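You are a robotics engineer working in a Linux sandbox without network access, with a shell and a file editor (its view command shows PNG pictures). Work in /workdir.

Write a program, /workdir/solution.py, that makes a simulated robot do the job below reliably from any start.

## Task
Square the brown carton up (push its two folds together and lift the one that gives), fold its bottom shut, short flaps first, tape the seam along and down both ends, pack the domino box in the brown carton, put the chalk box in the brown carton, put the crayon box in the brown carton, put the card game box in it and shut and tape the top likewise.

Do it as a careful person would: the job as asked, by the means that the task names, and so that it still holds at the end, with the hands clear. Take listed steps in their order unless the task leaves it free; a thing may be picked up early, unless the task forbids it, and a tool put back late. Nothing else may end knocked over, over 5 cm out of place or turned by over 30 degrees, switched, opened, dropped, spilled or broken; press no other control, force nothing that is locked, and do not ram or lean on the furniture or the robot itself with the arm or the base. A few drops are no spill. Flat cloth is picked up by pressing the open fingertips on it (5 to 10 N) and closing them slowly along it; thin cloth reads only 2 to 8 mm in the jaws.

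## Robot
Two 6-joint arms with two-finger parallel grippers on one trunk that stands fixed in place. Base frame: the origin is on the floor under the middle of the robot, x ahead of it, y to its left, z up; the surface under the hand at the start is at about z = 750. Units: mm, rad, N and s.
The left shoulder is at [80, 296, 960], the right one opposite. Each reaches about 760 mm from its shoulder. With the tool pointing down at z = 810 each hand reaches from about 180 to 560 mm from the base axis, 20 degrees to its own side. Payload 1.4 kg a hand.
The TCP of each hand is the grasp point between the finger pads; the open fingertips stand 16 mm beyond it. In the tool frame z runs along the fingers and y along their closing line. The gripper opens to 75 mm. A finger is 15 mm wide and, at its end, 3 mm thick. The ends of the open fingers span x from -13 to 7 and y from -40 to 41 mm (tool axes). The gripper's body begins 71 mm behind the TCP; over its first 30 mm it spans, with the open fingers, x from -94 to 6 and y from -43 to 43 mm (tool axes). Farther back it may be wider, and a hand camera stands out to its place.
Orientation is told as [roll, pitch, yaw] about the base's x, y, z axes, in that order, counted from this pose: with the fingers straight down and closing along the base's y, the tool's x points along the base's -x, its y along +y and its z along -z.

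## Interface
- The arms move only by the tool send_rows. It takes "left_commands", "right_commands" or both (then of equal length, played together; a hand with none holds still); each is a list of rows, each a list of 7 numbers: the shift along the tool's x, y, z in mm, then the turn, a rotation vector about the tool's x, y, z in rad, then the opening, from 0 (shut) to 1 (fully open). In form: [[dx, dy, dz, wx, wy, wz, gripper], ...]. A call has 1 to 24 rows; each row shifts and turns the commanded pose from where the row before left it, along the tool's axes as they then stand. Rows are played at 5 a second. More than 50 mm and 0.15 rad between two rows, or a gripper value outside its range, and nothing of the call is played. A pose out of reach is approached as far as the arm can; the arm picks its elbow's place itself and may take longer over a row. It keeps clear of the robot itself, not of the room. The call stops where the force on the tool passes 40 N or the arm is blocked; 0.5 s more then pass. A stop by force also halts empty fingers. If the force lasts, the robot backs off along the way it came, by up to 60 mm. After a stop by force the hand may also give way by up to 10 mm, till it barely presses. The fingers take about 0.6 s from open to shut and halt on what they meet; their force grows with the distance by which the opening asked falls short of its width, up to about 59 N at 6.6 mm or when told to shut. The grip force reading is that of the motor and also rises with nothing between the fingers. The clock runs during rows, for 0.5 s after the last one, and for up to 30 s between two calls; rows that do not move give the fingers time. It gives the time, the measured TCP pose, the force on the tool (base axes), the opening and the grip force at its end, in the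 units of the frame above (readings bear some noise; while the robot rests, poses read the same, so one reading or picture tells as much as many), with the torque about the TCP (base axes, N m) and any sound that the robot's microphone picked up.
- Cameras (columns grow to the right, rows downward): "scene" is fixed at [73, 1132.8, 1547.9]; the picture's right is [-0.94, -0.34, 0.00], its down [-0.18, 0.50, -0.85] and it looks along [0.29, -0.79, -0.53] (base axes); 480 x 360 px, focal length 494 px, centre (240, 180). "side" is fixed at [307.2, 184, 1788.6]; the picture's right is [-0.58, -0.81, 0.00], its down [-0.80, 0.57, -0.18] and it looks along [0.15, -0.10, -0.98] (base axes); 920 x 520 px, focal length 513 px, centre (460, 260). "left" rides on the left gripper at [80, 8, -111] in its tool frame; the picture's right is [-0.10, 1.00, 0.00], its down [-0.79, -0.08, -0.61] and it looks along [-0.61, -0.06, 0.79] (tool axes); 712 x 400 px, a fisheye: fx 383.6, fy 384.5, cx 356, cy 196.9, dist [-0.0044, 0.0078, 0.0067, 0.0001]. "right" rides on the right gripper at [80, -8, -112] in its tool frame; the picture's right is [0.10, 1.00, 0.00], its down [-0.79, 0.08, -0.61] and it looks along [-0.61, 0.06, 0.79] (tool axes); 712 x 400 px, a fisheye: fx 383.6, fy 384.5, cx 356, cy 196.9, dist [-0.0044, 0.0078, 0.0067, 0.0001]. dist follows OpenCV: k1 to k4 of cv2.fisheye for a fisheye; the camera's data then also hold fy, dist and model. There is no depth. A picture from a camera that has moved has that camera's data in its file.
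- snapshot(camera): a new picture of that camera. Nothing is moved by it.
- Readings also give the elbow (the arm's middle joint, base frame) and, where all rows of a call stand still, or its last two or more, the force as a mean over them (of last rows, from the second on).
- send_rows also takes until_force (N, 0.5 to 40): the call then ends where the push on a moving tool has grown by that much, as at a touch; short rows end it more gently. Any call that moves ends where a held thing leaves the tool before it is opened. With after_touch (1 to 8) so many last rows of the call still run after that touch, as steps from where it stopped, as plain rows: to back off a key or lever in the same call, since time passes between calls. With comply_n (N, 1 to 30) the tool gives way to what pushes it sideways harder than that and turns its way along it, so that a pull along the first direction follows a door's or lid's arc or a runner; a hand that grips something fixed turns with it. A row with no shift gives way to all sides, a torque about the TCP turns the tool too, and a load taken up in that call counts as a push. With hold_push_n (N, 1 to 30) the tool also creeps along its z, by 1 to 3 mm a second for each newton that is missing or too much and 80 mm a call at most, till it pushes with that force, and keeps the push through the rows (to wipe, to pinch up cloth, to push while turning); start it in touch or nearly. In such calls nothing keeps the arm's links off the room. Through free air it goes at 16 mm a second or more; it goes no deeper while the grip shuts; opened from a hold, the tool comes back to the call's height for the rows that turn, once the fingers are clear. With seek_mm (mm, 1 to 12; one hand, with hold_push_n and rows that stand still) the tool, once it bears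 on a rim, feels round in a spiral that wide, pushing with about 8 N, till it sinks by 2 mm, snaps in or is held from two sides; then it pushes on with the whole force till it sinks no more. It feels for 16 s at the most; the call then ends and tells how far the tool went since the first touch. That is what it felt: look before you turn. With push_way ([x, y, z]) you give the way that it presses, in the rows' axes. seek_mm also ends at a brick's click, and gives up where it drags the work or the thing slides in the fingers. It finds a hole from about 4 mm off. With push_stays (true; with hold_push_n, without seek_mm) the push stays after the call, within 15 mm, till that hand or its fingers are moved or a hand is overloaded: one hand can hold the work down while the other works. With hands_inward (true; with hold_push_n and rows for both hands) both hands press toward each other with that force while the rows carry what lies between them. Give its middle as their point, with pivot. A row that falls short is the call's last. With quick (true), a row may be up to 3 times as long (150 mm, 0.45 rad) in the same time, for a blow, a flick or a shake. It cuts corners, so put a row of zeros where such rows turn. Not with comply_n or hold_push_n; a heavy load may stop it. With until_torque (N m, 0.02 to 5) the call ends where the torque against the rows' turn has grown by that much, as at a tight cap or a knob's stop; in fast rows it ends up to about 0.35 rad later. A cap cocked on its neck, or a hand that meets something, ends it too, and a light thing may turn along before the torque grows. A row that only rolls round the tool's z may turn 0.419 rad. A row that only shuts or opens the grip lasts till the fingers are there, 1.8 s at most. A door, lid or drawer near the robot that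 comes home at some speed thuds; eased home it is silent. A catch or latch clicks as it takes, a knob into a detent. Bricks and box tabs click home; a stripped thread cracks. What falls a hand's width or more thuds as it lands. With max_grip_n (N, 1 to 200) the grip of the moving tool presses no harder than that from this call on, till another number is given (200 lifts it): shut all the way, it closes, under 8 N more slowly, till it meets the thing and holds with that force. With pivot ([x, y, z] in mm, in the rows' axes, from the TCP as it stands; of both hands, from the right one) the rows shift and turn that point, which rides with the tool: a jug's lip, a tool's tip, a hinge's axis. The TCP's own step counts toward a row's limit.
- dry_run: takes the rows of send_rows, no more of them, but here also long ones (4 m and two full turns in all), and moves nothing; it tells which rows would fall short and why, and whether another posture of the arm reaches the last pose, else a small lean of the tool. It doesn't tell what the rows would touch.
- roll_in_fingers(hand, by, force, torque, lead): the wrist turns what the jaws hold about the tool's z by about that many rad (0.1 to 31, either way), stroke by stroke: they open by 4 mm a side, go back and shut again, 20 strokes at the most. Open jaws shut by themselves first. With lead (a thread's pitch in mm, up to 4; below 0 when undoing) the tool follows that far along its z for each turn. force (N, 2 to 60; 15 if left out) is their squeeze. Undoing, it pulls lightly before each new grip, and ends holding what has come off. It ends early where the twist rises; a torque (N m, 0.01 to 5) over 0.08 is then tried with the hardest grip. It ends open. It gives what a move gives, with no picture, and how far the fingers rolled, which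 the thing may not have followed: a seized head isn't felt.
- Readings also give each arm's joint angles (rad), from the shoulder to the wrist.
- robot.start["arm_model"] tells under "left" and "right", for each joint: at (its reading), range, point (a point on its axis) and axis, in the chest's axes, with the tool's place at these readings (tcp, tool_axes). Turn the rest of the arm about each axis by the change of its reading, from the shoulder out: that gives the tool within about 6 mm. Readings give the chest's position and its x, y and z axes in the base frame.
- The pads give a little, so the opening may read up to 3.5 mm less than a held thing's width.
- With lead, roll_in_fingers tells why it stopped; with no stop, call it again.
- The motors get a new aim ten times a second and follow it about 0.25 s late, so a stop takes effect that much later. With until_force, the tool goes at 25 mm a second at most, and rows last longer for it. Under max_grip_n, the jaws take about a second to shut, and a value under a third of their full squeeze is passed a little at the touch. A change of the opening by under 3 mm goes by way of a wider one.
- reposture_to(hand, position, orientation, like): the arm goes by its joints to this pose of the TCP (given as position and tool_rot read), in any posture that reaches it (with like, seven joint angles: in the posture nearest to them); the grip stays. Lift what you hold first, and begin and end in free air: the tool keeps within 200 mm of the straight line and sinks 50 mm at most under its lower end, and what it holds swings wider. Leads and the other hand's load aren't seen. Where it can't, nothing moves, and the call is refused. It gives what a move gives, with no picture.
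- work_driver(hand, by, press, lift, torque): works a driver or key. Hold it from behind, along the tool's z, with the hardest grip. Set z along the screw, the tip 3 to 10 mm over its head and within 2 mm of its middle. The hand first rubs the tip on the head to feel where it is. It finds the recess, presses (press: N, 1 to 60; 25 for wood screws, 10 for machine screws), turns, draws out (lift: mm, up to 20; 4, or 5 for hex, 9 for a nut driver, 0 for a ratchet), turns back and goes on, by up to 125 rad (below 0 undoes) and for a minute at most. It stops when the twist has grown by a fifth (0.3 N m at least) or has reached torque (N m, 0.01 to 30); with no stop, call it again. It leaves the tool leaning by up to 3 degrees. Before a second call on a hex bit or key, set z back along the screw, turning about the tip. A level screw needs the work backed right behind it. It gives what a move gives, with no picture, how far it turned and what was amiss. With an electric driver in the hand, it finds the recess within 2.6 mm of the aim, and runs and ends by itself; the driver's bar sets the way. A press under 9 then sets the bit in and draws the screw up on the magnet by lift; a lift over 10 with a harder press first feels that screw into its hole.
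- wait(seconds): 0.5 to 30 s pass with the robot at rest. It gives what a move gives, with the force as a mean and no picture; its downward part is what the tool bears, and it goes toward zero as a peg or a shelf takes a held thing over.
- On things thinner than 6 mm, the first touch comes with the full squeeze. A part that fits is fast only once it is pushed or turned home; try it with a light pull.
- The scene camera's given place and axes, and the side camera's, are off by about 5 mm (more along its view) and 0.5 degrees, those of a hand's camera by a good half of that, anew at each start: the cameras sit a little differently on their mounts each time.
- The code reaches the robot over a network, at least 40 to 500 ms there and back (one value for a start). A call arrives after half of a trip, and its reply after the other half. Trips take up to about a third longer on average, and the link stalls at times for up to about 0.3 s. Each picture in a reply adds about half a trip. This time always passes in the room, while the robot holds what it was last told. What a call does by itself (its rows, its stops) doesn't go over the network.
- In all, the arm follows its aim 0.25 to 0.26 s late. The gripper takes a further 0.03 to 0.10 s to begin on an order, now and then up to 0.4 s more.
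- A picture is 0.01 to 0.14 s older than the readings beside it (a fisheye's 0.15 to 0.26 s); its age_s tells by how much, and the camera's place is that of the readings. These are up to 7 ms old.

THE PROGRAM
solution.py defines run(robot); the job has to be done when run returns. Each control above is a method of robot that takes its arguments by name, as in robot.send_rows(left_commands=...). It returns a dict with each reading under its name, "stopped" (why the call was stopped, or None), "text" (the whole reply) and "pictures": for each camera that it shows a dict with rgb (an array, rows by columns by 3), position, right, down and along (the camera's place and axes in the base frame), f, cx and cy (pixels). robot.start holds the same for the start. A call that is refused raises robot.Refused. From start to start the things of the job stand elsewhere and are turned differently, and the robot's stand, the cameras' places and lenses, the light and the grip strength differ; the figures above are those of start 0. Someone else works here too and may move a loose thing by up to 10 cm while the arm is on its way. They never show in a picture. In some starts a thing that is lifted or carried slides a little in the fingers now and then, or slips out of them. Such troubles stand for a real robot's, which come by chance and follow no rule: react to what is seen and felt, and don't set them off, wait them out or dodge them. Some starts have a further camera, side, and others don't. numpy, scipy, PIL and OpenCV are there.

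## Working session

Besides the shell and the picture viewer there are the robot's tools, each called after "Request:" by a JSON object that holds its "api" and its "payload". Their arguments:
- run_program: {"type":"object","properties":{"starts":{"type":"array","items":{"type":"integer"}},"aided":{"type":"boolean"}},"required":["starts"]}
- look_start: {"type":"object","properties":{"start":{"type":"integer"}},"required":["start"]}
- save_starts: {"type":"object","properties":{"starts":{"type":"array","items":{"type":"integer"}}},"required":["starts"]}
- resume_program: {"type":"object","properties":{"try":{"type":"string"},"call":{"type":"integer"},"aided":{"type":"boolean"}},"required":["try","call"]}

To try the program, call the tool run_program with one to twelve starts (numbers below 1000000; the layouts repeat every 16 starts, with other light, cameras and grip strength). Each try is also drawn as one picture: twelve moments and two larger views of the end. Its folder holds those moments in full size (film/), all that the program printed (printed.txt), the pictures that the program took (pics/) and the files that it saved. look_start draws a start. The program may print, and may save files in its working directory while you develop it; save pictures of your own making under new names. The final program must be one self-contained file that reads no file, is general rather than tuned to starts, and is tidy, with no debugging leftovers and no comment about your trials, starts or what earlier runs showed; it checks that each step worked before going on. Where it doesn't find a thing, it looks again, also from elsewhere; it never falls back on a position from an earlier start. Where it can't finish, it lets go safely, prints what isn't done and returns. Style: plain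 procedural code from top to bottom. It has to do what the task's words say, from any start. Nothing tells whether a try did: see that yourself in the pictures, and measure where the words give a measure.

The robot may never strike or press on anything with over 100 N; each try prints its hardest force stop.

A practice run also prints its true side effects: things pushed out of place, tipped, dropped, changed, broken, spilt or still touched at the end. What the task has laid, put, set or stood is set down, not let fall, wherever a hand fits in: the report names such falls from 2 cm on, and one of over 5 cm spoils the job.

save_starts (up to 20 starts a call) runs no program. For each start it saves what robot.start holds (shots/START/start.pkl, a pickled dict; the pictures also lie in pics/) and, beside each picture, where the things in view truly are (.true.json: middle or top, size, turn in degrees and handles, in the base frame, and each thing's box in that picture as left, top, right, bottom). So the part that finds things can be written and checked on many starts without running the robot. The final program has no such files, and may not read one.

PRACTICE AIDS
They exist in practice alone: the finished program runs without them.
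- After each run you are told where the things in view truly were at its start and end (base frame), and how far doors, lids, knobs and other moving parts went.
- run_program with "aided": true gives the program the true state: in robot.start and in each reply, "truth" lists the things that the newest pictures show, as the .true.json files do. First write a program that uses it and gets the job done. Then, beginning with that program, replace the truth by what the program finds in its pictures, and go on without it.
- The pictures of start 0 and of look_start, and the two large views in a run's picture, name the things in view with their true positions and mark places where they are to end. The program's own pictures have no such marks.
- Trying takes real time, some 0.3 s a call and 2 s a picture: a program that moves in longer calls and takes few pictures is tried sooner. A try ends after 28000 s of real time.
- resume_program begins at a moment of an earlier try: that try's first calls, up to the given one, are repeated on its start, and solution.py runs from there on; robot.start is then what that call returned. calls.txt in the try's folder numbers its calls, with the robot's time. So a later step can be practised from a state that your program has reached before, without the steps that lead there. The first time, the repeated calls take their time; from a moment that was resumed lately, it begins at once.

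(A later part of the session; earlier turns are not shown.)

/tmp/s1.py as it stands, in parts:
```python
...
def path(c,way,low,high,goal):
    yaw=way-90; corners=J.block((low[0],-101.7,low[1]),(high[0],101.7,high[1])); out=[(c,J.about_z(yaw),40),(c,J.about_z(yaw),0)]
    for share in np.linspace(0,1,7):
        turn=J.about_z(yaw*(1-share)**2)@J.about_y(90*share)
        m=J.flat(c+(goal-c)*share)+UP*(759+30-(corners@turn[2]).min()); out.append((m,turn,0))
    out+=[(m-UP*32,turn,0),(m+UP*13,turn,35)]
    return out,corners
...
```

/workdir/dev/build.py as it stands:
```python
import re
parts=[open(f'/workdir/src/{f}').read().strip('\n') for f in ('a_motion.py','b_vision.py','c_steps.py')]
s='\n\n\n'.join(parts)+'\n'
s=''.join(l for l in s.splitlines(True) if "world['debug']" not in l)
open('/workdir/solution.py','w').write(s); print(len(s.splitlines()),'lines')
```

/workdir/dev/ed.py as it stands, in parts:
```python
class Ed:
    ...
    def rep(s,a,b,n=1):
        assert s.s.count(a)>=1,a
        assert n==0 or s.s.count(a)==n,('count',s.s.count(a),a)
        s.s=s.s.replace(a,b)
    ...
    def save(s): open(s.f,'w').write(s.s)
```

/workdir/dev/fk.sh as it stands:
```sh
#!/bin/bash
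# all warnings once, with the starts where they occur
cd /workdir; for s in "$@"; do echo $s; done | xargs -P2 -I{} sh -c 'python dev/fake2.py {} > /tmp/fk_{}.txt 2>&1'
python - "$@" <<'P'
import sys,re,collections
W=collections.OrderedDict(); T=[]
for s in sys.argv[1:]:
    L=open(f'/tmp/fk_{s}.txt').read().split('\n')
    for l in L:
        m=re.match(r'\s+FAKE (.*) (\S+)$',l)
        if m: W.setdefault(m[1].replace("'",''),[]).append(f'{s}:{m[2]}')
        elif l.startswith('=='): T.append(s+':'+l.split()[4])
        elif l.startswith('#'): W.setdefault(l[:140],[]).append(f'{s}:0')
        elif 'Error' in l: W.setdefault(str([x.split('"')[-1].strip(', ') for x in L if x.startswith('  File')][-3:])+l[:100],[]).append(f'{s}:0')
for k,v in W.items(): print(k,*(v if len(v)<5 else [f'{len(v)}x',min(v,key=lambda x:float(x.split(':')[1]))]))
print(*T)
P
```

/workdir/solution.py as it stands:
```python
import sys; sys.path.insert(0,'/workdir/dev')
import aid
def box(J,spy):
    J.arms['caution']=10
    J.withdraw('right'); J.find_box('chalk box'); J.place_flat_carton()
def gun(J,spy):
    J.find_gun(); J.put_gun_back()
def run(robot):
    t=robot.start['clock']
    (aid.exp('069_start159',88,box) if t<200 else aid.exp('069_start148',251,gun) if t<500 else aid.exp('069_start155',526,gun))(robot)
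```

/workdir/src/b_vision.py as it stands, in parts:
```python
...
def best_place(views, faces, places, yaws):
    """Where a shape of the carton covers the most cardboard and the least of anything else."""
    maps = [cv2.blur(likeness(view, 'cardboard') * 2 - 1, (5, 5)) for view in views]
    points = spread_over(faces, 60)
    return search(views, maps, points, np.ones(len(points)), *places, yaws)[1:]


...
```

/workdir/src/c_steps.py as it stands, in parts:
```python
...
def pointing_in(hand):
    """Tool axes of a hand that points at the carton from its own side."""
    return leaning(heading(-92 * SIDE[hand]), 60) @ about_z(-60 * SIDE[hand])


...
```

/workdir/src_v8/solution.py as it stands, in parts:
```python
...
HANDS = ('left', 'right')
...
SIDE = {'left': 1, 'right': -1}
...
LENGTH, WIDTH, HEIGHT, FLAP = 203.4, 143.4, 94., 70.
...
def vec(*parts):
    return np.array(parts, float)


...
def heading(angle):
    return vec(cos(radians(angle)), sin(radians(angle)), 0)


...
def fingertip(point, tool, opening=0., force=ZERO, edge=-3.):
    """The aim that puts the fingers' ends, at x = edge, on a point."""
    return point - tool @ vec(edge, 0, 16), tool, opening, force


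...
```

```bash
cd /workdir; cut -c1-150 runs/073_start148/vis.txt; grep -v "look:" runs/073_start148/trace.txt | sed 's/| C.*t [0?] [0-9?-]* [0-9?-]* [0?]//' | cut -c1-170 | head -50
```

```text
0 c258 ok gun e 2.1 -3.9 -0.6 ((2.37),(0.50)) cpu1
1 c264 ok gun e 1.6 -1.9 0.1 ((1.73),(0.55)) cpu1
2 c271 FAIL handle_stays False 0.48 cpu0
3 c279 ok gun e -0.2 -1.2 -0.1 ((2.37),(0.46)) cpu1
4 c285 ok gun e 1.7 -1.6 -0.0 ((1.73),(0.56)) cpu1
5 c292 FAIL handle_stays False 0.50 cpu0
6 c307 ok gun e -1.9 1.4 0.2 ((1.38),(0.67)) cpu1
7 c314 ok handle_stays True 0.88 cpu0
8 c330 ok gun e -1.9 1.6 0.5 ((2.02),(0.63)) cpu1
STEP 0 call 251 t 380.3
252 t381 REPOSTURE run:1018 l[0 -0 -0 F 0 1 -0 w75]  domi 539 381 777 y-23 t0 chal 236 -182 774 y-75 t0 cray 348 376 773 y-96 t0 card 559 193 771 y-89 t0 
253 t382 REPOSTURE run:1018 r[0 -0 -0 F -1 -0 0 w75]  
259 t388 approach:121<grip_gun:723 r[-1 1 1 F -2 -0 -1 w75]  red  654 -325 780 y121 t2 
260 t389 approach:122<grip_gun:723 r[0 -0 2 F -2 -0 0 w75]  
265 t396 grip_gun:728<take_gun:784 r[1 -1 3 F 1 0 0 w57]  
266 t397 grip_gun:729<take_gun:784 r[1 2 3 F -4 1 1 w57]  
267 t398 grip_gun:730<take_gun:784 r[1 1 4 F -1 -0 -0 w57]  
272 t401 grip_gun:739<take_gun:784 r[-1 -2 -2 F 2 -0 -1 w57]  
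273 t402 lift_away:126<grip_gun:741 r[-1 -0 -5 F -3 -0 -1 w57]  
274 t406 grip_gun:742<take_gun:784 r[1 0 -0 F 0 0 0 w75]  
280 t412 approach:121<grip_gun:723 r[-0 -0 2 F -2 2 -0 w75]  
281 t413 approach:122<grip_gun:723 r[-2 -1 -4 F 1 0 -1 w75]  
286 t419 grip_gun:728<take_gun:784 r[-0 -1 2 F 1 0 1 w57]  
287 t421 grip_gun:729<take_gun:784 r[-0 0 2 F -2 -1 0 w57]  
288 t422 grip_gun:730<take_gun:784 r[-0 1 2 F -0 0 0 w57]  
293 t425 grip_gun:732<take_gun:784 r[2 0 7 F -1 -0 0 w57]  
294 t426 grip_gun:733<take_gun:784 r[-5 -6 13 F -5 -0 5 w22]  red  649 -334 797 y123 t23 
295 t429 grip_gun:736<take_gun:784 r[-1 -3 -9 F 1 -0 -4 w22]  
296 t432 lay_gun:750<take_gun:785 r[-1 -1 -5 F -1 -1 -4 w22]  
297 t434 lay_gun:751<take_gun:785 r[-1 -0 0 F -2 -0 -4 w22]  
298 t436 lay_gun:752<take_gun:785 r[1 -1 2 F 0 0 -3 w22]  
299 t437 lay_gun:754<take_gun:785 r[-2 -2 -3 F 0 0 -2 w22]  red  524 -312 792 y70 t8 
300 t438 lay_gun:755<take_gun:785 r[-1 -2 -3 F 0 0 -0 w56]  red  525 -308 788 y70 t0 
301 t440 lay_gun:756<take_gun:785 r[5 -1 1 F -3 -1 -2 w56]  
302 t445 approach:121<grip_gun:723 r[-1 0 -2 F -3 0 -1 w75]  
303 t446 approach:122<grip_gun:723 r[-0 -0 -1 F 2 0 1 w75]  
308 t450 grip_gun:728<take_gun:781 r[1 -1 3 F -0 -0 -1 w56]  
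309 t451 grip_gun:729<take_gun:781 r[1 -2 4 F -0 0 0 w56]  
310 t452 grip_gun:730<take_gun:781 r[2 -2 4 F -0 0 1 w56]  
315 t456 grip_gun:732<take_gun:781 r[1 -2 4 F -0 -0 0 w56]  
316 t457 grip_gun:733<take_gun:781 r[2 -2 3 F -1 0 1 w22]  
317 t458 grip_gun:736<take_gun:781 r[-1 0 -5 F 0 0 -4 w22]  
318 t462 lay_gun:750<carry_gun_home:797 r[0 0 -1 F 2 0 -4 w22]  
319 t463 lay_gun:751<carry_gun_home:797 r[1 0 1 F -1 -1 -4 w22]  
320 t465 lay_gun:752<carry_gun_home:797 r[1 0 2 F -1 1 -4 w22]  
321 t466 lay_gun:754<carry_gun_home:797 r[-0 -1 0 F -1 -1 0 w22]  red  392 -252 788 y-2 t0 
322 t468 lay_gun:755<carry_gun_home:797 r[-0 -1 0 F 0 0 0 w56]  
323 t469 lay_gun:756<carry_gun_home:797 r[-1 -1 -2 F -0 -0 -0 w56]  
324 t470 lift_away:126<carry_gun_home:798 r[-0 -1 -2 F -0 0 -1 w56]  
325 t472 carry_gun_home:799<put_gun_back:806 r[1 -1 -1 F -1 0 -2 w75]  
STEP 1 call 330 t 472.8
```

```bash
cd /workdir && (time bash dev/fk.sh 0 1 2 3 4 5 6 7 8 9 10 11 12 13 14 15) 2>&1 | grep -v -E "set_creases|fold_(short|long)_flaps" | cut -c1-150 | tail -40; python3 dev/build.py; wc solution.py; awk 'length>140' solution.py | cut -c1-170; python3 -m pyflakes solution.py 2>/dev/null; cp -r src src_v12
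```

```text
domino box left [open_tube:398, attempt:27] 1:-3 6:-2
beam right [set_box_down:247, move_box_clear:282] 5:0 8:0 13:0 14:0
beam right [set_jaws:465, set_box_down:249] 5:0 8:0 13:0 14:0
0:811 1:727 2:785 3:789 4:774 5:767 6:806 7:746 8:742 9:778 10:791 11:755 12:761 13:765 14:765 15:788

real	1m41.186s
user	3m14.596s
sys	0m4.208s
2141 lines
  2141  12829 100264 solution.py
        guesses += [(posture, vec(*best_place(views, shape(0, 0, 0, *rest), places, yaws), *rest)) for rest in rests[:None if expected else 1]]
        return {hand: fingertip(middle + SIDE[hand] * (heading(way) * (LENGTH / 2 + 1 + out) + heading(way - 90) * 48 * np.sign(start - 90)),
```

```bash
cd /workdir && python3 - <<'EOF'
import sys; sys.path.insert(0,'dev')
from ed import Ed
e=Ed('src/b_vision.py')
e.rep("""        guesses += [(posture, vec(*best_place(views, shape(0, 0, 0, *rest), places, yaws), *rest)) for rest in rests[:None if expected else 1]]
""","""        guesses += [(posture, vec(*best_place(views, shape(0, 0, 0, *rest), places, yaws), *rest))
                    for rest in (rests if expected else rests[:1])]
""")
e.save()
e=Ed('src/c_steps.py')
e.rep("""        return {hand: fingertip(middle + SIDE[hand] * (heading(way) * (LENGTH / 2 + 1 + out) + heading(way - 90) * 48 * np.sign(start - 90)),
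                                pointing_in(hand)) for hand in HANDS}
""","""        corner = heading(way) * (LENGTH / 2 + 1 + out) + heading(way - 90) * 48 * np.sign(start - 90)
        return {hand: fingertip(middle + corner * SIDE[hand], pointing_in(hand)) for hand in HANDS}
""")
e.save()
EOF
python3 dev/build.py; python3 - <<'EOF'
import re,ast
s=open('/workdir/solution.py').read(); t=ast.parse(s)
names=[n.name for n in t.body if isinstance(n,(ast.FunctionDef,ast.ClassDef))]+[x.id for n in t.body if isinstance(n,ast.Assign) for tg in n.targets for x in ast.walk(tg) if isinstance(x,ast.Name)]+[a.asname or a.name for n in t.body if isinstance(n,(ast.Import,ast.ImportFrom)) for a in n.names]
print([n for n in names if len(re.findall(r'\b'+n+r'\b',s))<2], 'debug' in s)
EOF
bash dev/fk.sh 0 15 2>&1 | tail -1; rm -r src_v12; cp -r src src_v12; cp solution.py src_v12/solution.py
```

```text
2142 lines
[] False
0:811 15:788
```

Request:
{"api": "run_program", "payload": {"starts": [160,161,162,163,164,165,166,167,168,169,171,175]}}

```text
start 160: the program ran to its end; ended at 1039 s after 664 calls; force stops 0; side effects: none; picture: runs/074_start160/film.png
truly, at the start (base frame, mm): domino box middle [538.0, 413.0, 777.0], turned -88.0 degrees; brown carton inside top [435.0, 166.0, 832.0], turned -90.0 degrees; chalk box middle [390.0, -139.0, 774.0], turned 2.0 degrees; crayon box middle [426.0, 330.0, 773.0], turned -171.0 degrees; card game box middle [562.0, -149.0, 771.0], turned -14.0 degrees; brown carton back bottom flap middle [394.0, 26.0, 770.0], turned to 0.0 degrees (shut 90.0, open 0.0); brown carton right bottom flap middle [398.0, -4.0, 763.0], turned to -0.0 degrees (shut 90.0, open 0.0); base tier left door middle [436.0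, 587.0, 871.0], turned to 0.0 degrees (shut 0.0, open 150.0); brown carton back wall middle [480.0, 26.0, 770.0], turned to 178.0 degrees (shut 90.0, open 0.0); brown carton right wall middle [480.0, -4.0, 763.0], turned to 2.0 degrees (shut 90.0, open 0.0); base tier left snap bead middle [312.0, 788.0, 967.0], slid to 0.0 (shut 0.0, open 4.0); brown carton front bottom flap middle [394.0, 166.0, 761.0], turned to 0.0 degrees (shut 90.0, open 0.0); base tier left side panel middle [310.0, 788.0, 872.0], turned to 90.0 degrees (shut 0.0, open 90.0); brown carton left bottom flap middle [398.0, 196.0, 767.0], turned to 0.0 degrees (shut 90.0, open 0.0); black work board middle [480.0, 96.0, 754.0], turned -90.0 degrees; base tier front snap bead middle [545.0, 589.0, 967.0], slid to 0.0 (shut 0.0, open 4.0)
truly, at the end (base frame, mm): brown carton middle [439.0, 81.0, 811.0], turned -29.0 degrees; brown carton left top flap middle [348.0, 50.0, 858.0], turned to 90.0 degrees (shut 90.0, open 0.0); brown carton left wall middle [316.0, 67.0, 811.0], turned to 88.7 degrees (shut 90.0, open 0.0); brown carton front top flap middle [422.0, 50.0, 862.0], turned to 90.3 degrees (shut 90.0, open 0.0); brown carton back top flap middle [389.0, -15.0, 862.0], turned to 90.1 degrees (shut 90.0, open 0.0); brown carton back wall middle [372.0, -46.0, 811.0], turned to 91.3 degrees (shut 90.0, open 0.0); brown carton right top flap middle [463.0, -15.0, 858.0], turned to 90.0 degrees (shut 90.0, open 0.0); red tape gun middle [488.0, -268.0, 788.0], turned 0.0 degrees; black work board middle [480.0, 96.0, 754.0], turned -90.0 degrees; brown carton right wall middle [494.0, -32.0, 811.0], turned to 88.7 degrees (shut 90.0, open 0.0)
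truly, parts that move: brown carton back bottom flap turns from 90 (shut) to 0 (open) degrees: 0 at the start, 0 to 90.3 on the way, 90 at the end; brown carton right bottom flap turns from 90 (shut) to 0 (open) degrees: -0 at the start, -0 to 145.4 on the way, 89.7 at the end; base tier left door turns from 0 (shut) to 150 (open) degrees: 0 at the start, 0 to 0 on the way, 0 at the end; brown carton back wall turns from 90 (shut) to 0 (open) degrees: 178 at the start, 45 to 178 on the way, 91.3 at the end; brown carton right wall turns from 90 (shut) to 0 (open) degrees: 2 at the start, 2 to 135 on the way, 88.7 at the end; base tier left snap bead slides from 0 (shut) to 4 (open) mm: 0 at the start, 0 to 0 on the way, 0 at the end; brown carton front bottom flap turns from 90 (shut) to 0 (open) degrees: 0 at the start, 0 to 90.4 on the way, 90 at the end; base tier left side panel turns from 0 (shut) to 90 (open) degrees: 90 at the start, 90 to 90 on the way, 90 at the end
All steps are done.

start 161: the program ran to its end; ended at 1031 s after 572 calls; force stops 0; side effects: none; picture: runs/074_start161/film.png
truly, at the start (base frame, mm): domino box middle [510.0, 218.0, 777.0], turned 137.0 degrees; brown carton inside top [345.0, -20.0, 832.0], turned -90.0 degrees; chalk box middle [345.0, -323.0, 774.0], turned 108.0 degrees; crayon box middle [341.0, 237.0, 773.0], turned -31.0 degrees; card game box middle [497.0, -297.0, 771.0], turned -7.0 degrees; brown carton left bottom flap middle [308.0, 10.0, 767.0], turned to 0.0 degrees (shut 90.0, open 0.0); brown carton front bottom flap middle [304.0, -20.0, 761.0], turned to 0.0 degrees (shut 90.0, open 0.0); brown carton left wall middle [390.0, 10.0, 767.0], turned to 2.0 degrees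 (shut 90.0, open 0.0); red tape gun middle [398.0, -450.0, 788.0], turned 0.0 degrees; brown carton left top flap middle [472.0, 10.0, 767.0], turned to 0.0 degrees (shut 90.0, open 0.0); black work board middle [390.0, -90.0, 754.0], turned -90.0 degrees; brown carton back bottom flap middle [304.0, -160.0, 770.0], turned to 0.0 degrees (shut 90.0, open 0.0); brown carton front top flap middle [476.0, -20.0, 761.0], turned to 0.0 degrees (shut 90.0, open 0.0); brown carton back wall middle [390.0, -160.0, 770.0], turned to 178.0 degrees (shut 90.0, open 0.0); base tier left door middle [343.0, 380.0, 871.0], turned to 0.0 degrees (shut 0.0, open 150.0); brown carton right bottom flap middle [308.0, -190.0, 763.0], turned to -0.0 degrees (shut 90.0, open 0.0)
truly, at the end (base frame, mm): brown carton middle [442.0, 63.0, 811.0], turned -29.0 degrees; brown carton left top flap middle [351.0, 33.0, 858.0], turned to 90.0 degrees (shut 90.0, open 0.0); brown carton left wall middle [319.0, 49.0, 811.0], turned to 88.3 degrees (shut 90.0, open 0.0); brown carton front top flap middle [424.0, 32.0, 862.0], turned to 90.3 degrees (shut 90.0, open 0.0); brown carton back top flap middle [392.0, -33.0, 862.0], turned to 90.1 degrees (shut 90.0, open 0.0); red tape gun middle [398.0, -450.0, 788.0], turned 0.0 degrees; base tier left door middle [343.0, 380.0, 871.0], turned to 0.0 degrees (shut 0.0, open 150.0); base tier front snap bead middle [453.0, 382.0, 967.0], slid to 0.0 (shut 0.0, open 4.0); brown carton right top flap middle [465.0, -34.0, 858.0], turned to 90.0 degrees (shut 90.0, open 0.0); brown carton back wall middle [375.0, -64.0, 811.0], turned to 91.7 degrees (shut 90.0, open 0.0); base tier door frame middle [453.0, 379.0, 846.0], turned to 90.0 degrees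 (shut 0.0, open 90.0); brown carton right wall middle [497.0, -50.0, 811.0], turned to 88.3 degrees (shut 90.0, open 0.0); black work board middle [390.0, -90.0, 754.0], turned -90.0 degrees; base tier right door middle [562.0, 378.0, 871.0], turned to 0.0 degrees (shut 0.0, open 150.0)
truly, parts that move: brown carton left bottom flap turns from 90 (shut) to 0 (open) degrees: 0 at the start, 0 to 146.3 on the way, 89.7 at the end; brown carton front bottom flap turns from 90 (shut) to 0 (open) degrees: 0 at the start, -1.5 to 90.3 on the way, 90 at the end; brown carton left wall turns from 90 (shut) to 0 (open) degrees: 2 at the start, 2 to 135 on the way, 88.3 at the end; brown carton left top flap turns from 90 (shut) to 0 (open) degrees: 0 at the start, -1.5 to 140.9 on the way, 90 at the end; brown carton back bottom flap turns from 90 (shut) to 0 (open) degrees: 0 at the start, -1.5 to 90.3 on the way, 90 at the end; brown carton front top flap turns from 90 (shut) to 0 (open) degrees: 0 at the start, -0.7 to 90.3 on the way, 90.3 at the end; brown carton back wall turns from 90 (shut) to 0 (open) degrees: 178 at the start, 45 to 178 on the way, 91.7 at the end; base tier left door turns from 0 (shut) to 150 (open) degrees: 0 at the start, 0 to 0 on the way, 0 at the end
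All steps are done.

start 162: the program ran to its end; ended at 924 s after 652 calls; force stops 0; side effects: none; picture: runs/074_start162/film.png
truly, at the start (base frame, mm): brown carton middle [490.0, 80.0, 761.0], turned -90.0 degrees; domino box middle [629.0, 297.0, 777.0], turned 171.0 degrees; brown carton inside top [445.0, 80.0, 832.0], turned -90.0 degrees; chalk box middle [423.0, -220.0, 774.0], turned 179.0 degrees; crayon box middle [482.0, 348.0, 773.0], turned 139.0 degrees; card game box middle [535.0, -225.0, 771.0], turned 5.0 degrees; brown carton back bottom flap middle [404.0, -60.0, 770.0], turned to 0.0 degrees (shut 90.0, open 0.0); brown carton left bottom flap middle [408.0, 110.0, 767.0], turned to 0.0 degrees (shut 90.0, open 0.0); brown carton front bottom flap middle [404.0, 80.0, 761.0], turned to 0.0 degrees (shut 90.0, open 0.0); brown carton back wall middle [490.0, -60.0, 770.0], turned to 178.0 degrees (shut 90.0, open 0.0); brown carton left wall middle [490.0, 110.0, 767.0], turned to 2.0 degrees (shut 90.0, open 0.0); black work board middle [490.0, 10.0, 754.0], turned -90.0 degrees; brown carton back top flap middle [576.0, -60.0, 770.0], turned to 0.0 degrees (shut 90.0, open 0.0); brown carton left top flap middle [572.0, 110.0, 767.0], turned to 0.0 degrees (shut 90.0, open 0.0); brown carton front top flap middle [576.0, 80.0, 761.0], turned to 0.0 degrees (shut 90.0, open 0.0); red tape gun middle [498.0, -350.0, 788.0], turned 0.0 degrees
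truly, at the end (base frame, mm): brown carton middle [436.0, 76.0, 811.0], turned -30.0 degrees; brown carton left top flap middle [344.0, 47.0, 858.0], turned to 90.0 degrees (shut 90.0, open 0.0); brown carton left wall middle [312.0, 64.0, 811.0], turned to 89.1 degrees (shut 90.0, open 0.0); brown carton front top flap middle [418.0, 45.0, 862.0], turned to 90.3 degrees (shut 90.0, open 0.0); brown carton back top flap middle [384.0, -19.0, 862.0], turned to 90.1 degrees (shut 90.0, open 0.0); brown carton right top flap middle [458.0, -20.0, 858.0], turned to 90.0 degrees (shut 90.0, open 0.0); brown carton back wall middle [366.0, -49.0, 811.0], turned to 90.9 degrees (shut 90.0, open 0.0); red tape gun middle [494.0, -350.0, 788.0], turned 1.0 degrees; brown carton right wall middle [489.0, -37.0, 811.0], turned to 89.1 degrees (shut 90.0, open 0.0); black work board middle [490.0, 10.0, 754.0], turned -90.0 degrees; base tier left door middle [436.0, 487.0, 871.0], turned to 0.0 degrees (shut 0.0, open 150.0)
truly, parts that move: brown carton back bottom flap turns from 90 (shut) to 0 (open) degrees: 0 at the start, -1.5 to 90.3 on the way, 90 at the end; brown carton left bottom flap turns from 90 (shut) to 0 (open) degrees: 0 at the start, 0 to 142 on the way, 89.7 at the end; brown carton front bottom flap turns from 90 (shut) to 0 (open) degrees: 0 at the start, -1.5 to 90.3 on the way, 90 at the end; brown carton back wall turns from 90 (shut) to 0 (open) degrees: 178 at the start, 45 to 178 on the way, 90.9 at the end; brown carton left wall turns from 90 (shut) to 0 (open) degrees: 2 at the start, 2 to 135 on the way, 89.1 at the end; brown carton back top flap turns from 90 (shut) to 0 (open) degrees: 0 at the start, -2 to 90.3 on the way, 90.1 at the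 end; brown carton left top flap turns from 90 (shut) to 0 (open) degrees: 0 at the start, -0.2 to 140.8 on the way, 90 at the end; brown carton front top flap turns from 90 (shut) to 0 (open) degrees: 0 at the start, 0 to 90.3 on the way, 90.3 at the end
All steps are done.

start 163: the program ran to its end; ended at 1223 s after 650 calls; force stops 0; side effects: none; picture: runs/074_start163/film.png
truly, at the start (base frame, mm): brown carton middle [440.0, 80.0, 761.0], turned -90.0 degrees; domino box middle [585.0, 321.0, 777.0], turned -88.0 degrees; brown carton inside top [395.0, 80.0, 832.0], turned -90.0 degrees; chalk box middle [302.0, -210.0, 774.0], turned -137.0 degrees; crayon box middle [411.0, 298.0, 773.0], turned -72.0 degrees; card game box middle [509.0, -221.0, 771.0], turned -80.0 degrees; brown carton left bottom flap middle [358.0, 110.0, 767.0], turned to 0.0 degrees (shut 90.0, open 0.0); brown carton back bottom flap middle [354.0, -60.0, 770.0], turned to 0.0 degrees (shut 90.0, open 0.0); brown carton front bottom flap middle [354.0, 80.0, 761.0], turned to 0.0 degrees (shut 90.0, open 0.0); brown carton left wall middle [440.0, 110.0, 767.0], turned to 2.0 degrees (shut 90.0, open 0.0); brown carton back wall middle [440.0, -60.0, 770.0], turned to 178.0 degrees (shut 90.0, open 0.0); brown carton right wall middle [440.0, -90.0, 763.0], turned to 2.0 degrees (shut 90.0, open 0.0); brown carton left top flap middle [522.0, 110.0, 767.0], turned to 0.0 degrees (shut 90.0, open 0.0); black work board middle [440.0, 10.0, 754.0], turned -90.0 degrees; base tier left door middle [394.0, 485.0, 871.0], turned to 0.0 degrees (shut 0.0, open 150.0); brown carton front top flap middle [526.0, 80.0, 761.0], turned to 0.0 degrees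 (shut 90.0, open 0.0)
truly, at the end (base frame, mm): brown carton middle [441.0, 73.0, 811.0], turned -30.0 degrees; brown carton left top flap middle [349.0, 44.0, 858.0], turned to 90.0 degrees (shut 90.0, open 0.0); brown carton left wall middle [318.0, 61.0, 811.0], turned to 88.8 degrees (shut 90.0, open 0.0); brown carton front top flap middle [423.0, 42.0, 862.0], turned to 90.3 degrees (shut 90.0, open 0.0); brown carton back top flap middle [390.0, -22.0, 862.0], turned to 90.1 degrees (shut 90.0, open 0.0); red tape gun middle [451.0, -349.0, 788.0], turned 0.0 degrees; brown carton right top flap middle [464.0, -23.0, 858.0], turned to 90.0 degrees (shut 90.0, open 0.0); brown carton back wall middle [372.0, -53.0, 811.0], turned to 91.2 degrees (shut 90.0, open 0.0); black work board middle [440.0, 10.0, 754.0], turned -90.0 degrees; brown carton right wall middle [495.0, -40.0, 811.0], turned to 88.8 degrees (shut 90.0, open 0.0); base tier left door middle [394.0, 485.0, 871.0], turned to 0.0 degrees (shut 0.0, open 150.0); base tier front snap bead middle [503.0, 489.0, 967.0], slid to 0.0 (shut 0.0, open 4.0)
truly, parts that move: brown carton left bottom flap turns from 90 (shut) to 0 (open) degrees: 0 at the start, 0 to 142.7 on the way, 89.7 at the end; brown carton back bottom flap turns from 90 (shut) to 0 (open) degrees: 0 at the start, -0.1 to 90.3 on the way, 90 at the end; brown carton front bottom flap turns from 90 (shut) to 0 (open) degrees: 0 at the start, 0 to 90.3 on the way, 90 at the end; brown carton left wall turns from 90 (shut) to 0 (open) degrees: 2 at the start, 2 to 135 on the way, 88.8 at the end; brown carton back wall turns from 90 (shut) to 0 (open) degrees: 178 at the start, 45 to 178 on the way, 91.2 at the end; brown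 carton right wall turns from 90 (shut) to 0 (open) degrees: 2 at the start, 2 to 135 on the way, 88.8 at the end; brown carton left top flap turns from 90 (shut) to 0 (open) degrees: 0 at the start, -1 to 140.8 on the way, 90 at the end; base tier left door turns from 0 (shut) to 150 (open) degrees: 0 at the start, 0 to 0 on the way, 0 at the end
All steps are done.

start 164: the program ran to its end; ended at 477 s after 317 calls; force stops 0; side effects: none; picture: runs/074_start164/film.png
truly, at the start (base frame, mm): brown carton middle [390.0, 180.0, 761.0], turned -90.0 degrees; domino box middle [539.0, 381.0, 777.0], turned -23.0 degrees; brown carton inside top [345.0, 180.0, 832.0], turned -90.0 degrees; chalk box middle [247.0, -127.0, 774.0], turned -58.0 degrees; crayon box middle [348.0, 376.0, 773.0], turned -96.0 degrees; card game box middle [550.0, 43.0, 771.0], turned -99.0 degrees; brown carton back bottom flap middle [304.0, 40.0, 770.0], turned to 0.0 degrees (shut 90.0, open 0.0); brown carton back wall middle [390.0, 40.0, 770.0], turned to 178.0 degrees (shut 90.0, open 0.0); brown carton left bottom flap middle [308.0, 210.0, 767.0], turned to 0.0 degrees (shut 90.0, open 0.0); brown carton left wall middle [390.0, 210.0, 767.0], turned to 2.0 degrees (shut 90.0, open 0.0); brown carton front bottom flap middle [304.0, 180.0, 761.0], turned to 0.0 degrees (shut 90.0, open 0.0); black work board middle [390.0, 110.0, 754.0], turned -90.0 degrees; brown carton left top flap middle [472.0, 210.0, 767.0], turned to 0.0 degrees (shut 90.0, open 0.0); base tier left door middle [336.0, 587.0, 871.0], turned to 0.0 degrees (shut 0.0, open 150.0); base tier front snap bead middle [445.0, 589.0, 967.0], slid to 0.0 (shut 0.0, open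 4.0); brown carton back top flap middle [476.0, 40.0, 770.0], turned to 0.0 degrees (shut 90.0, open 0.0)
truly, at the end (base frame, mm): brown carton middle [371.0, -47.0, 880.0], turned -28.0 degrees; domino box middle [539.0, 381.0, 777.0], turned -23.0 degrees; brown carton inside top [405.0, 16.0, 925.0], turned -28.0 degrees; chalk box middle [235.0, -184.0, 774.0], turned -60.0 degrees; crayon box middle [348.0, 376.0, 773.0], turned -96.0 degrees; card game box middle [560.0, 193.0, 771.0], turned -90.0 degrees; brown carton left bottom flap middle [347.0, 46.0, 927.0], turned to 90.0 degrees (shut 90.0, open 0.0); brown carton left wall middle [315.0, 63.0, 880.0], turned to 89.1 degrees (shut 90.0, open 0.0); brown carton front bottom flap middle [388.0, -16.0, 931.0], turned to 90.2 degrees (shut 90.0, open 0.0); brown carton back bottom flap middle [423.0, 47.0, 931.0], turned to 90.3 degrees (shut 90.0, open 0.0); brown carton back wall middle [440.0, 79.0, 880.0], turned to 90.9 degrees (shut 90.0, open 0.0); brown carton left top flap middle [315.0, 63.0, 798.0], turned to 0.0 degrees (shut 90.0, open 0.0); brown carton right bottom flap middle [464.0, -15.0, 927.0], turned to 90.0 degrees (shut 90.0, open 0.0); brown carton front top flap middle [372.0, -46.0, 794.0], turned to 1.6 degrees (shut 90.0, open 0.0); brown carton right wall middle [496.0, -31.0, 880.0], turned to 89.1 degrees (shut 90.0, open 0.0); brown carton back top flap middle [440.0, 80.0, 794.0], turned to -1.1 degrees (shut 90.0, open 0.0)
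truly, parts that move: brown carton back bottom flap turns from 90 (shut) to 0 (open) degrees: 0 at the start, -0.1 to 90.3 on the way, 90.3 at the end; brown carton back wall turns from 90 (shut) to 0 (open) degrees: 178 at the start, 45 to 178 on the way, 90.9 at the end; brown carton left bottom flap turns from 90 (shut) to 0 (open) degrees: 0 at the start, 0 to 142.4 on the way, 90 at the end; brown carton left wall turns from 90 (shut) to 0 (open) degrees: 2 at the start, 2 to 135 on the way, 89.1 at the end; brown carton front bottom flap turns from 90 (shut) to 0 (open) degrees: 0 at the start, 0 to 90.3 on the way, 90.2 at the end; brown carton left top flap turns from 90 (shut) to 0 (open) degrees: 0 at the start, 0 to 0 on the way, 0 at the end; base tier left door turns from 0 (shut) to 150 (open) degrees: 0 at the start, 0 to 0 on the way, 0 at the end; base tier front snap bead slides from 0 (shut) to 4 (open) mm: 0 at the start, 0 to 0 on the way, 0 at the end
Gave up (the tape gun is not to be seen). Not done: tape the bottom; turn the carton upright; pack the domino box; pack the chalk box; pack the crayon box; pack the card game box; fold the top shut; tape the top; put the tape gun back

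start 165: the program ran to its end; ended at 976 s after 672 calls; force stops 0; side effects: none; picture: runs/074_start165/film.png
truly, at the start (base frame, mm): brown carton middle [390.0, 80.0, 761.0], turned -90.0 degrees; domino box middle [474.0, 288.0, 777.0], turned 108.0 degrees; brown carton inside top [345.0, 80.0, 832.0], turned -90.0 degrees; chalk box middle [397.0, -232.0, 774.0], turned 91.0 degrees; crayon box middle [268.0, 286.0, 773.0], turned 16.0 degrees; card game box middle [501.0, -226.0, 771.0], turned 34.0 degrees; brown carton back bottom flap middle [304.0, -60.0, 770.0], turned to 0.0 degrees (shut 90.0, open 0.0); brown carton back wall middle [390.0, -60.0, 770.0], turned to 178.0 degrees (shut 90.0, open 0.0); brown carton left bottom flap middle [308.0, 110.0, 767.0], turned to 0.0 degrees (shut 90.0, open 0.0); brown carton left wall middle [390.0, 110.0, 767.0], turned to 2.0 degrees (shut 90.0, open 0.0); brown carton front bottom flap middle [304.0, 80.0, 761.0], turned to 0.0 degrees (shut 90.0, open 0.0); black work board middle [390.0, 10.0, 754.0], turned -90.0 degrees; brown carton back top flap middle [476.0, -60.0, 770.0], turned to 0.0 degrees (shut 90.0, open 0.0); brown carton left top flap middle [472.0, 110.0, 767.0], turned to 0.0 degrees (shut 90.0, open 0.0); brown carton front top flap middle [476.0, 80.0, 761.0], turned to 0.0 degrees (shut 90.0, open 0.0); base tier left door middle [356.0, 481.0, 871.0], turned to 0.0 degrees (shut 0.0, open 150.0)
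truly, at the end (base frame, mm): brown carton middle [436.0, 76.0, 811.0], turned -29.0 degrees; brown carton left top flap middle [344.0, 45.0, 858.0], turned to 90.0 degrees (shut 90.0, open 0.0); brown carton left wall middle [313.0, 62.0, 811.0], turned to 89.3 degrees (shut 90.0, open 0.0); brown carton front top flap middle [419.0, 45.0, 862.0], turned to 90.3 degrees (shut 90.0, open 0.0); brown carton back top flap middle [385.0, -19.0, 862.0], turned to 90.2 degrees (shut 90.0, open 0.0); red tape gun middle [398.0, -349.0, 788.0], turned 1.0 degrees; brown carton right top flap middle [460.0, -20.0, 858.0], turned to 90.0 degrees (shut 90.0, open 0.0); brown carton back wall middle [368.0, -50.0, 811.0], turned to 90.7 degrees (shut 90.0, open 0.0); black work board middle [390.0, 10.0, 754.0], turned -90.0 degrees; base tier left door middle [356.0, 481.0, 871.0], turned to 0.0 degrees (shut 0.0, open 150.0); brown carton right wall middle [491.0, -37.0, 811.0], turned to 89.3 degrees (shut 90.0, open 0.0)
truly, parts that move: brown carton back bottom flap turns from 90 (shut) to 0 (open) degrees: 0 at the start, -0.1 to 90.3 on the way, 90 at the end; brown carton back wall turns from 90 (shut) to 0 (open) degrees: 178 at the start, 45 to 178 on the way, 90.7 at the end; brown carton left bottom flap turns from 90 (shut) to 0 (open) degrees: 0 at the start, 0 to 140.3 on the way, 89.7 at the end; brown carton left wall turns from 90 (shut) to 0 (open) degrees: 2 at the start, 2 to 135 on the way, 89.3 at the end; brown carton front bottom flap turns from 90 (shut) to 0 (open) degrees: 0 at the start, 0 to 90.4 on the way, 90 at the end; brown carton back top flap turns from 90 (shut) to 0 (open) degrees: 0 at the start, -1.8 to 90.4 on the way, 90.2 at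 the end; brown carton left top flap turns from 90 (shut) to 0 (open) degrees: 0 at the start, -0.1 to 140.8 on the way, 90 at the end; brown carton front top flap turns from 90 (shut) to 0 (open) degrees: 0 at the start, 0 to 90.3 on the way, 90.3 at the end
All steps are done.

start 166: the program ran to its end; ended at 1082 s after 761 calls; force stops 0; side effects: none; picture: runs/074_start166/film.png
truly, at the start (base frame, mm): brown carton middle [491.0, 112.0, 761.0], turned -84.0 degrees; domino box middle [574.0, 377.0, 777.0], turned -128.0 degrees; brown carton inside top [447.0, 108.0, 832.0], turned -84.0 degrees; chalk box middle [327.0, -137.0, 774.0], turned 112.0 degrees; crayon box middle [377.0, 282.0, 773.0], turned -128.0 degrees; card game box middle [535.0, -175.0, 771.0], turned 5.0 degrees; brown carton back bottom flap middle [420.0, -36.0, 770.0], turned to 0.0 degrees (shut 90.0, open 0.0); brown carton left bottom flap middle [406.0, 134.0, 767.0], turned to 0.0 degrees (shut 90.0, open 0.0); brown carton front bottom flap middle [406.0, 103.0, 761.0], turned to 0.0 degrees (shut 90.0, open 0.0); brown carton back wall middle [506.0, -27.0, 770.0], turned to 178.0 degrees (shut 90.0, open 0.0); brown carton left wall middle [488.0, 142.0, 767.0], turned to 2.0 degrees (shut 90.0, open 0.0); brown carton right wall middle [509.0, -57.0, 763.0], turned to 2.0 degrees (shut 90.0, open 0.0); black work board middle [490.0, 60.0, 754.0], turned -90.0 degrees; base tier left door middle [436.0, 537.0, 871.0], turned to 0.0 degrees (shut 0.0, open 150.0); brown carton left top flap middle [570.0, 151.0, 767.0], turned to 0.0 degrees (shut 90.0, open 0.0); base tier front snap bead middle [545.0, 539.0, 967.0], slid to 0.0 (shut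 0.0, open 4.0)
truly, at the end (base frame, mm): brown carton middle [440.0, 80.0, 811.0], turned -30.0 degrees; brown carton left top flap middle [347.0, 50.0, 858.0], turned to 89.8 degrees (shut 90.0, open 0.0); brown carton left wall middle [316.0, 67.0, 811.0], turned to 89.7 degrees (shut 90.0, open 0.0); brown carton front top flap middle [422.0, 49.0, 862.0], turned to 90.1 degrees (shut 90.0, open 0.0); brown carton back top flap middle [387.0, -14.0, 862.0], turned to 90.1 degrees (shut 90.0, open 0.0); brown carton right top flap middle [462.0, -15.0, 858.0], turned to 89.8 degrees (shut 90.0, open 0.0); brown carton back wall middle [370.0, -45.0, 811.0], turned to 90.3 degrees (shut 90.0, open 0.0); red tape gun middle [501.0, -300.0, 788.0], turned 0.0 degrees; brown carton right wall middle [493.0, -33.0, 811.0], turned to 89.7 degrees (shut 90.0, open 0.0); black work board middle [490.0, 60.0, 754.0], turned -90.0 degrees
truly, parts that move: brown carton back bottom flap turns from 90 (shut) to 0 (open) degrees: 0 at the start, -0.5 to 90.3 on the way, 90 at the end; brown carton left bottom flap turns from 90 (shut) to 0 (open) degrees: 0 at the start, 0 to 141.9 on the way, 89.7 at the end; brown carton front bottom flap turns from 90 (shut) to 0 (open) degrees: 0 at the start, 0 to 90.3 on the way, 90 at the end; brown carton back wall turns from 90 (shut) to 0 (open) degrees: 178 at the start, 45 to 178 on the way, 90.3 at the end; brown carton left wall turns from 90 (shut) to 0 (open) degrees: 2 at the start, 2 to 135 on the way, 89.7 at the end; brown carton right wall turns from 90 (shut) to 0 (open) degrees: 2 at the start, 2 to 135 on the way, 89.7 at the end; base tier left door turns from 0 (shut) to 150 (open) degrees: 0 at the start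, 0 to 0 on the way, 0 at the end; brown carton left top flap turns from 90 (shut) to 0 (open) degrees: 0 at the start, 0 to 140.8 on the way, 89.8 at the end
All steps are done.

start 167: the program ran to its end; ended at 895 s after 600 calls; force stops 1, the hardest at 40 N; side effects: none; picture: runs/074_start167/film.png
truly, at the start (base frame, mm): brown carton middle [331.0, 82.0, 761.0], turned -96.0 degrees; domino box middle [533.0, 178.0, 777.0], turned 82.0 degrees; brown carton inside top [287.0, 86.0, 832.0], turned -96.0 degrees; chalk box middle [288.0, -311.0, 774.0], turned -109.0 degrees; crayon box middle [433.0, 246.0, 773.0], turned 30.0 degrees; card game box middle [495.0, -323.0, 771.0], turned -69.0 degrees; base tier left snap bead middle [212.0, 588.0, 967.0], slid to 0.0 (shut 0.0, open 4.0); base tier left side panel middle [210.0, 588.0, 872.0], turned to 90.0 degrees (shut 0.0, open 90.0); base tier left door middle [336.0, 387.0, 871.0], turned to 0.0 degrees (shut 0.0, open 150.0); brown carton back wall middle [316.0, -57.0, 770.0], turned to 178.0 degrees (shut 90.0, open 0.0); brown carton back top flap middle [402.0, -67.0, 770.0], turned to 0.0 degrees (shut 90.0, open 0.0); brown carton back bottom flap middle [230.0, -48.0, 770.0], turned to 0.0 degrees (shut 90.0, open 0.0); base tier front snap bead middle [445.0, 389.0, 967.0], slid to 0.0 (shut 0.0, open 4.0); black work board middle [390.0, -90.0, 754.0], turned -90.0 degrees; base tier door frame middle [445.0, 387.0, 846.0], turned to 90.0 degrees (shut 0.0, open 90.0); brown carton front top flap middle [417.0, 72.0, 761.0], turned to 0.0 degrees (shut 90.0, open 0.0)
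truly, at the end (base frame, mm): brown carton middle [438.0, 48.0, 811.0], turned -30.0 degrees; brown carton left top flap middle [345.0, 19.0, 858.0], turned to 90.0 degrees (shut 90.0, open 0.0); brown carton left wall middle [314.0, 37.0, 811.0], turned to 89.4 degrees (shut 90.0, open 0.0); brown carton front top flap middle [419.0, 17.0, 862.0], turned to 90.3 degrees (shut 90.0, open 0.0); red tape gun middle [396.0, -450.0, 788.0], turned -1.0 degrees; brown carton back top flap middle [384.0, -46.0, 862.0], turned to 90.2 degrees (shut 90.0, open 0.0); base tier left door middle [336.0, 387.0, 871.0], turned to 0.0 degrees (shut 0.0, open 150.0); base tier front snap bead middle [445.0, 389.0, 967.0], slid to 0.0 (shut 0.0, open 4.0); brown carton right top flap middle [459.0, -48.0, 858.0], turned to 90.0 degrees (shut 90.0, open 0.0); brown carton back wall middle [366.0, -77.0, 811.0], turned to 90.6 degrees (shut 90.0, open 0.0); base tier door frame middle [445.0, 387.0, 846.0], turned to 90.0 degrees (shut 0.0, open 90.0); brown carton right wall middle [489.0, -66.0, 811.0], turned to 89.4 degrees (shut 90.0, open 0.0); black work board middle [390.0, -90.0, 754.0], turned -90.0 degrees; base tier right door middle [554.0, 387.0, 871.0], turned to 0.0 degrees (shut 0.0, open 150.0)
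truly, parts that move: base tier left snap bead slides from 0 (shut) to 4 (open) mm: 0 at the start, 0 to 0 on the way, 0 at the end; base tier left side panel turns from 0 (shut) to 90 (open) degrees: 90 at the start, 90 to 90 on the way, 90 at the end; base tier left door turns from 0 (shut) to 150 (open) degrees: 0 at the start, 0 to 0 on the way, 0 at the end; brown carton back wall turns from 90 (shut) to 0 (open) degrees: 178 at the start, 45 to 178 on the way, 90.6 at the end; brown carton back top flap turns from 90 (shut) to 0 (open) degrees: 0 at the start, -3.2 to 90.4 on the way, 90.2 at the end; brown carton back bottom flap turns from 90 (shut) to 0 (open) degrees: 0 at the start, -0.1 to 90.3 on the way, 90 at the end; base tier front snap bead slides from 0 (shut) to 4 (open) mm: 0 at the start, 0 to 0 on the way, 0 at the end; base tier door frame turns from 0 (shut) to 90 (open) degrees: 90 at the start, 90 to 90 on the way, 90 at the end
All steps are done.

start 168: the program ran to its end; ended at 840 s after 591 calls; force stops 0; side effects: none; picture: runs/074_start168/film.png
truly, at the start (base frame, mm): brown carton middle [390.0, 80.0, 761.0], turned -90.0 degrees; domino box middle [477.0, 357.0, 777.0], turned -47.0 degrees; brown carton inside top [345.0, 80.0, 832.0], turned -90.0 degrees; chalk box middle [300.0, -225.0, 774.0], turned 2.0 degrees; crayon box middle [249.0, 251.0, 773.0], turned -47.0 degrees; card game box middle [537.0, -224.0, 771.0], turned -66.0 degrees; brown carton back bottom flap middle [304.0, -60.0, 770.0], turned to 0.0 degrees (shut 90.0, open 0.0); brown carton back wall middle [390.0, -60.0, 770.0], turned to 178.0 degrees (shut 90.0, open 0.0); base tier left door middle [342.0, 490.0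, 871.0], turned to 0.0 degrees (shut 0.0, open 150.0); base tier front snap bead middle [451.0, 491.0, 967.0], slid to 0.0 (shut 0.0, open 4.0); black work board middle [390.0, 10.0, 754.0], turned -90.0 degrees; brown carton back top flap middle [476.0, -60.0, 770.0], turned to 0.0 degrees (shut 90.0, open 0.0); brown carton left bottom flap middle [308.0, 110.0, 767.0], turned to 0.0 degrees (shut 90.0, open 0.0); brown carton left wall middle [390.0, 110.0, 767.0], turned to 2.0 degrees (shut 90.0, open 0.0); brown carton front bottom flap middle [304.0, 80.0, 761.0], turned to 0.0 degrees (shut 90.0, open 0.0); base tier door frame middle [451.0, 489.0, 846.0], turned to 90.0 degrees (shut 0.0, open 90.0)
truly, at the end (base frame, mm): brown carton middle [445.0, 91.0, 811.0], turned -28.0 degrees; brown carton left top flap middle [354.0, 58.0, 858.0], turned to 90.0 degrees (shut 90.0, open 0.0); brown carton left wall middle [322.0, 74.0, 811.0], turned to 89.1 degrees (shut 90.0, open 0.0); brown carton front top flap middle [428.0, 59.0, 862.0], turned to 90.3 degrees (shut 90.0, open 0.0); red tape gun middle [399.0, -352.0, 788.0], turned 0.0 degrees; brown carton back top flap middle [396.0, -6.0, 862.0], turned to 90.2 degrees (shut 90.0, open 0.0); brown carton right top flap middle [470.0, -5.0, 858.0], turned to 90.0 degrees (shut 90.0, open 0.0); brown carton back wall middle [379.0, -37.0, 811.0], turned to 90.9 degrees (shut 90.0, open 0.0); black work board middle [390.0, 10.0, 754.0], turned -90.0 degrees; base tier left door middle [342.0, 490.0, 871.0], turned to 0.0 degrees (shut 0.0, open 150.0); brown carton right wall middle [502.0, -21.0, 811.0], turned to 89.1 degrees (shut 90.0, open 0.0)
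truly, parts that move: brown carton back bottom flap turns from 90 (shut) to 0 (open) degrees: 0 at the start, -1.1 to 90.3 on the way, 90 at the end; brown carton back wall turns from 90 (shut) to 0 (open) degrees: 178 at the start, 45 to 178 on the way, 90.9 at the end; base tier left door turns from 0 (shut) to 150 (open) degrees: 0 at the start, 0 to 0 on the way, 0 at the end; base tier front snap bead slides from 0 (shut) to 4 (open) mm: 0 at the start, 0 to 0 on the way, 0 at the end; brown carton back top flap turns from 90 (shut) to 0 (open) degrees: 0 at the start, -1.2 to 90.3 on the way, 90.2 at the end; brown carton left bottom flap turns from 90 (shut) to 0 (open) degrees: 0 at the start, 0 to 141.5 on the way, 89.8 at the end; brown carton left wall turns from 90 (shut) to 0 (open) degrees: 2 at the start, 2 to 135 on the way, 89.1 at the end; brown carton front bottom flap turns from 90 (shut) to 0 (open) degrees: 0 at the start, 0 to 90.3 on the way, 90 at the end
All steps are done.

start 169: the program ran to its end; ended at 1078 s after 643 calls; force stops 0; side effects: none; picture: runs/074_start169/film.png
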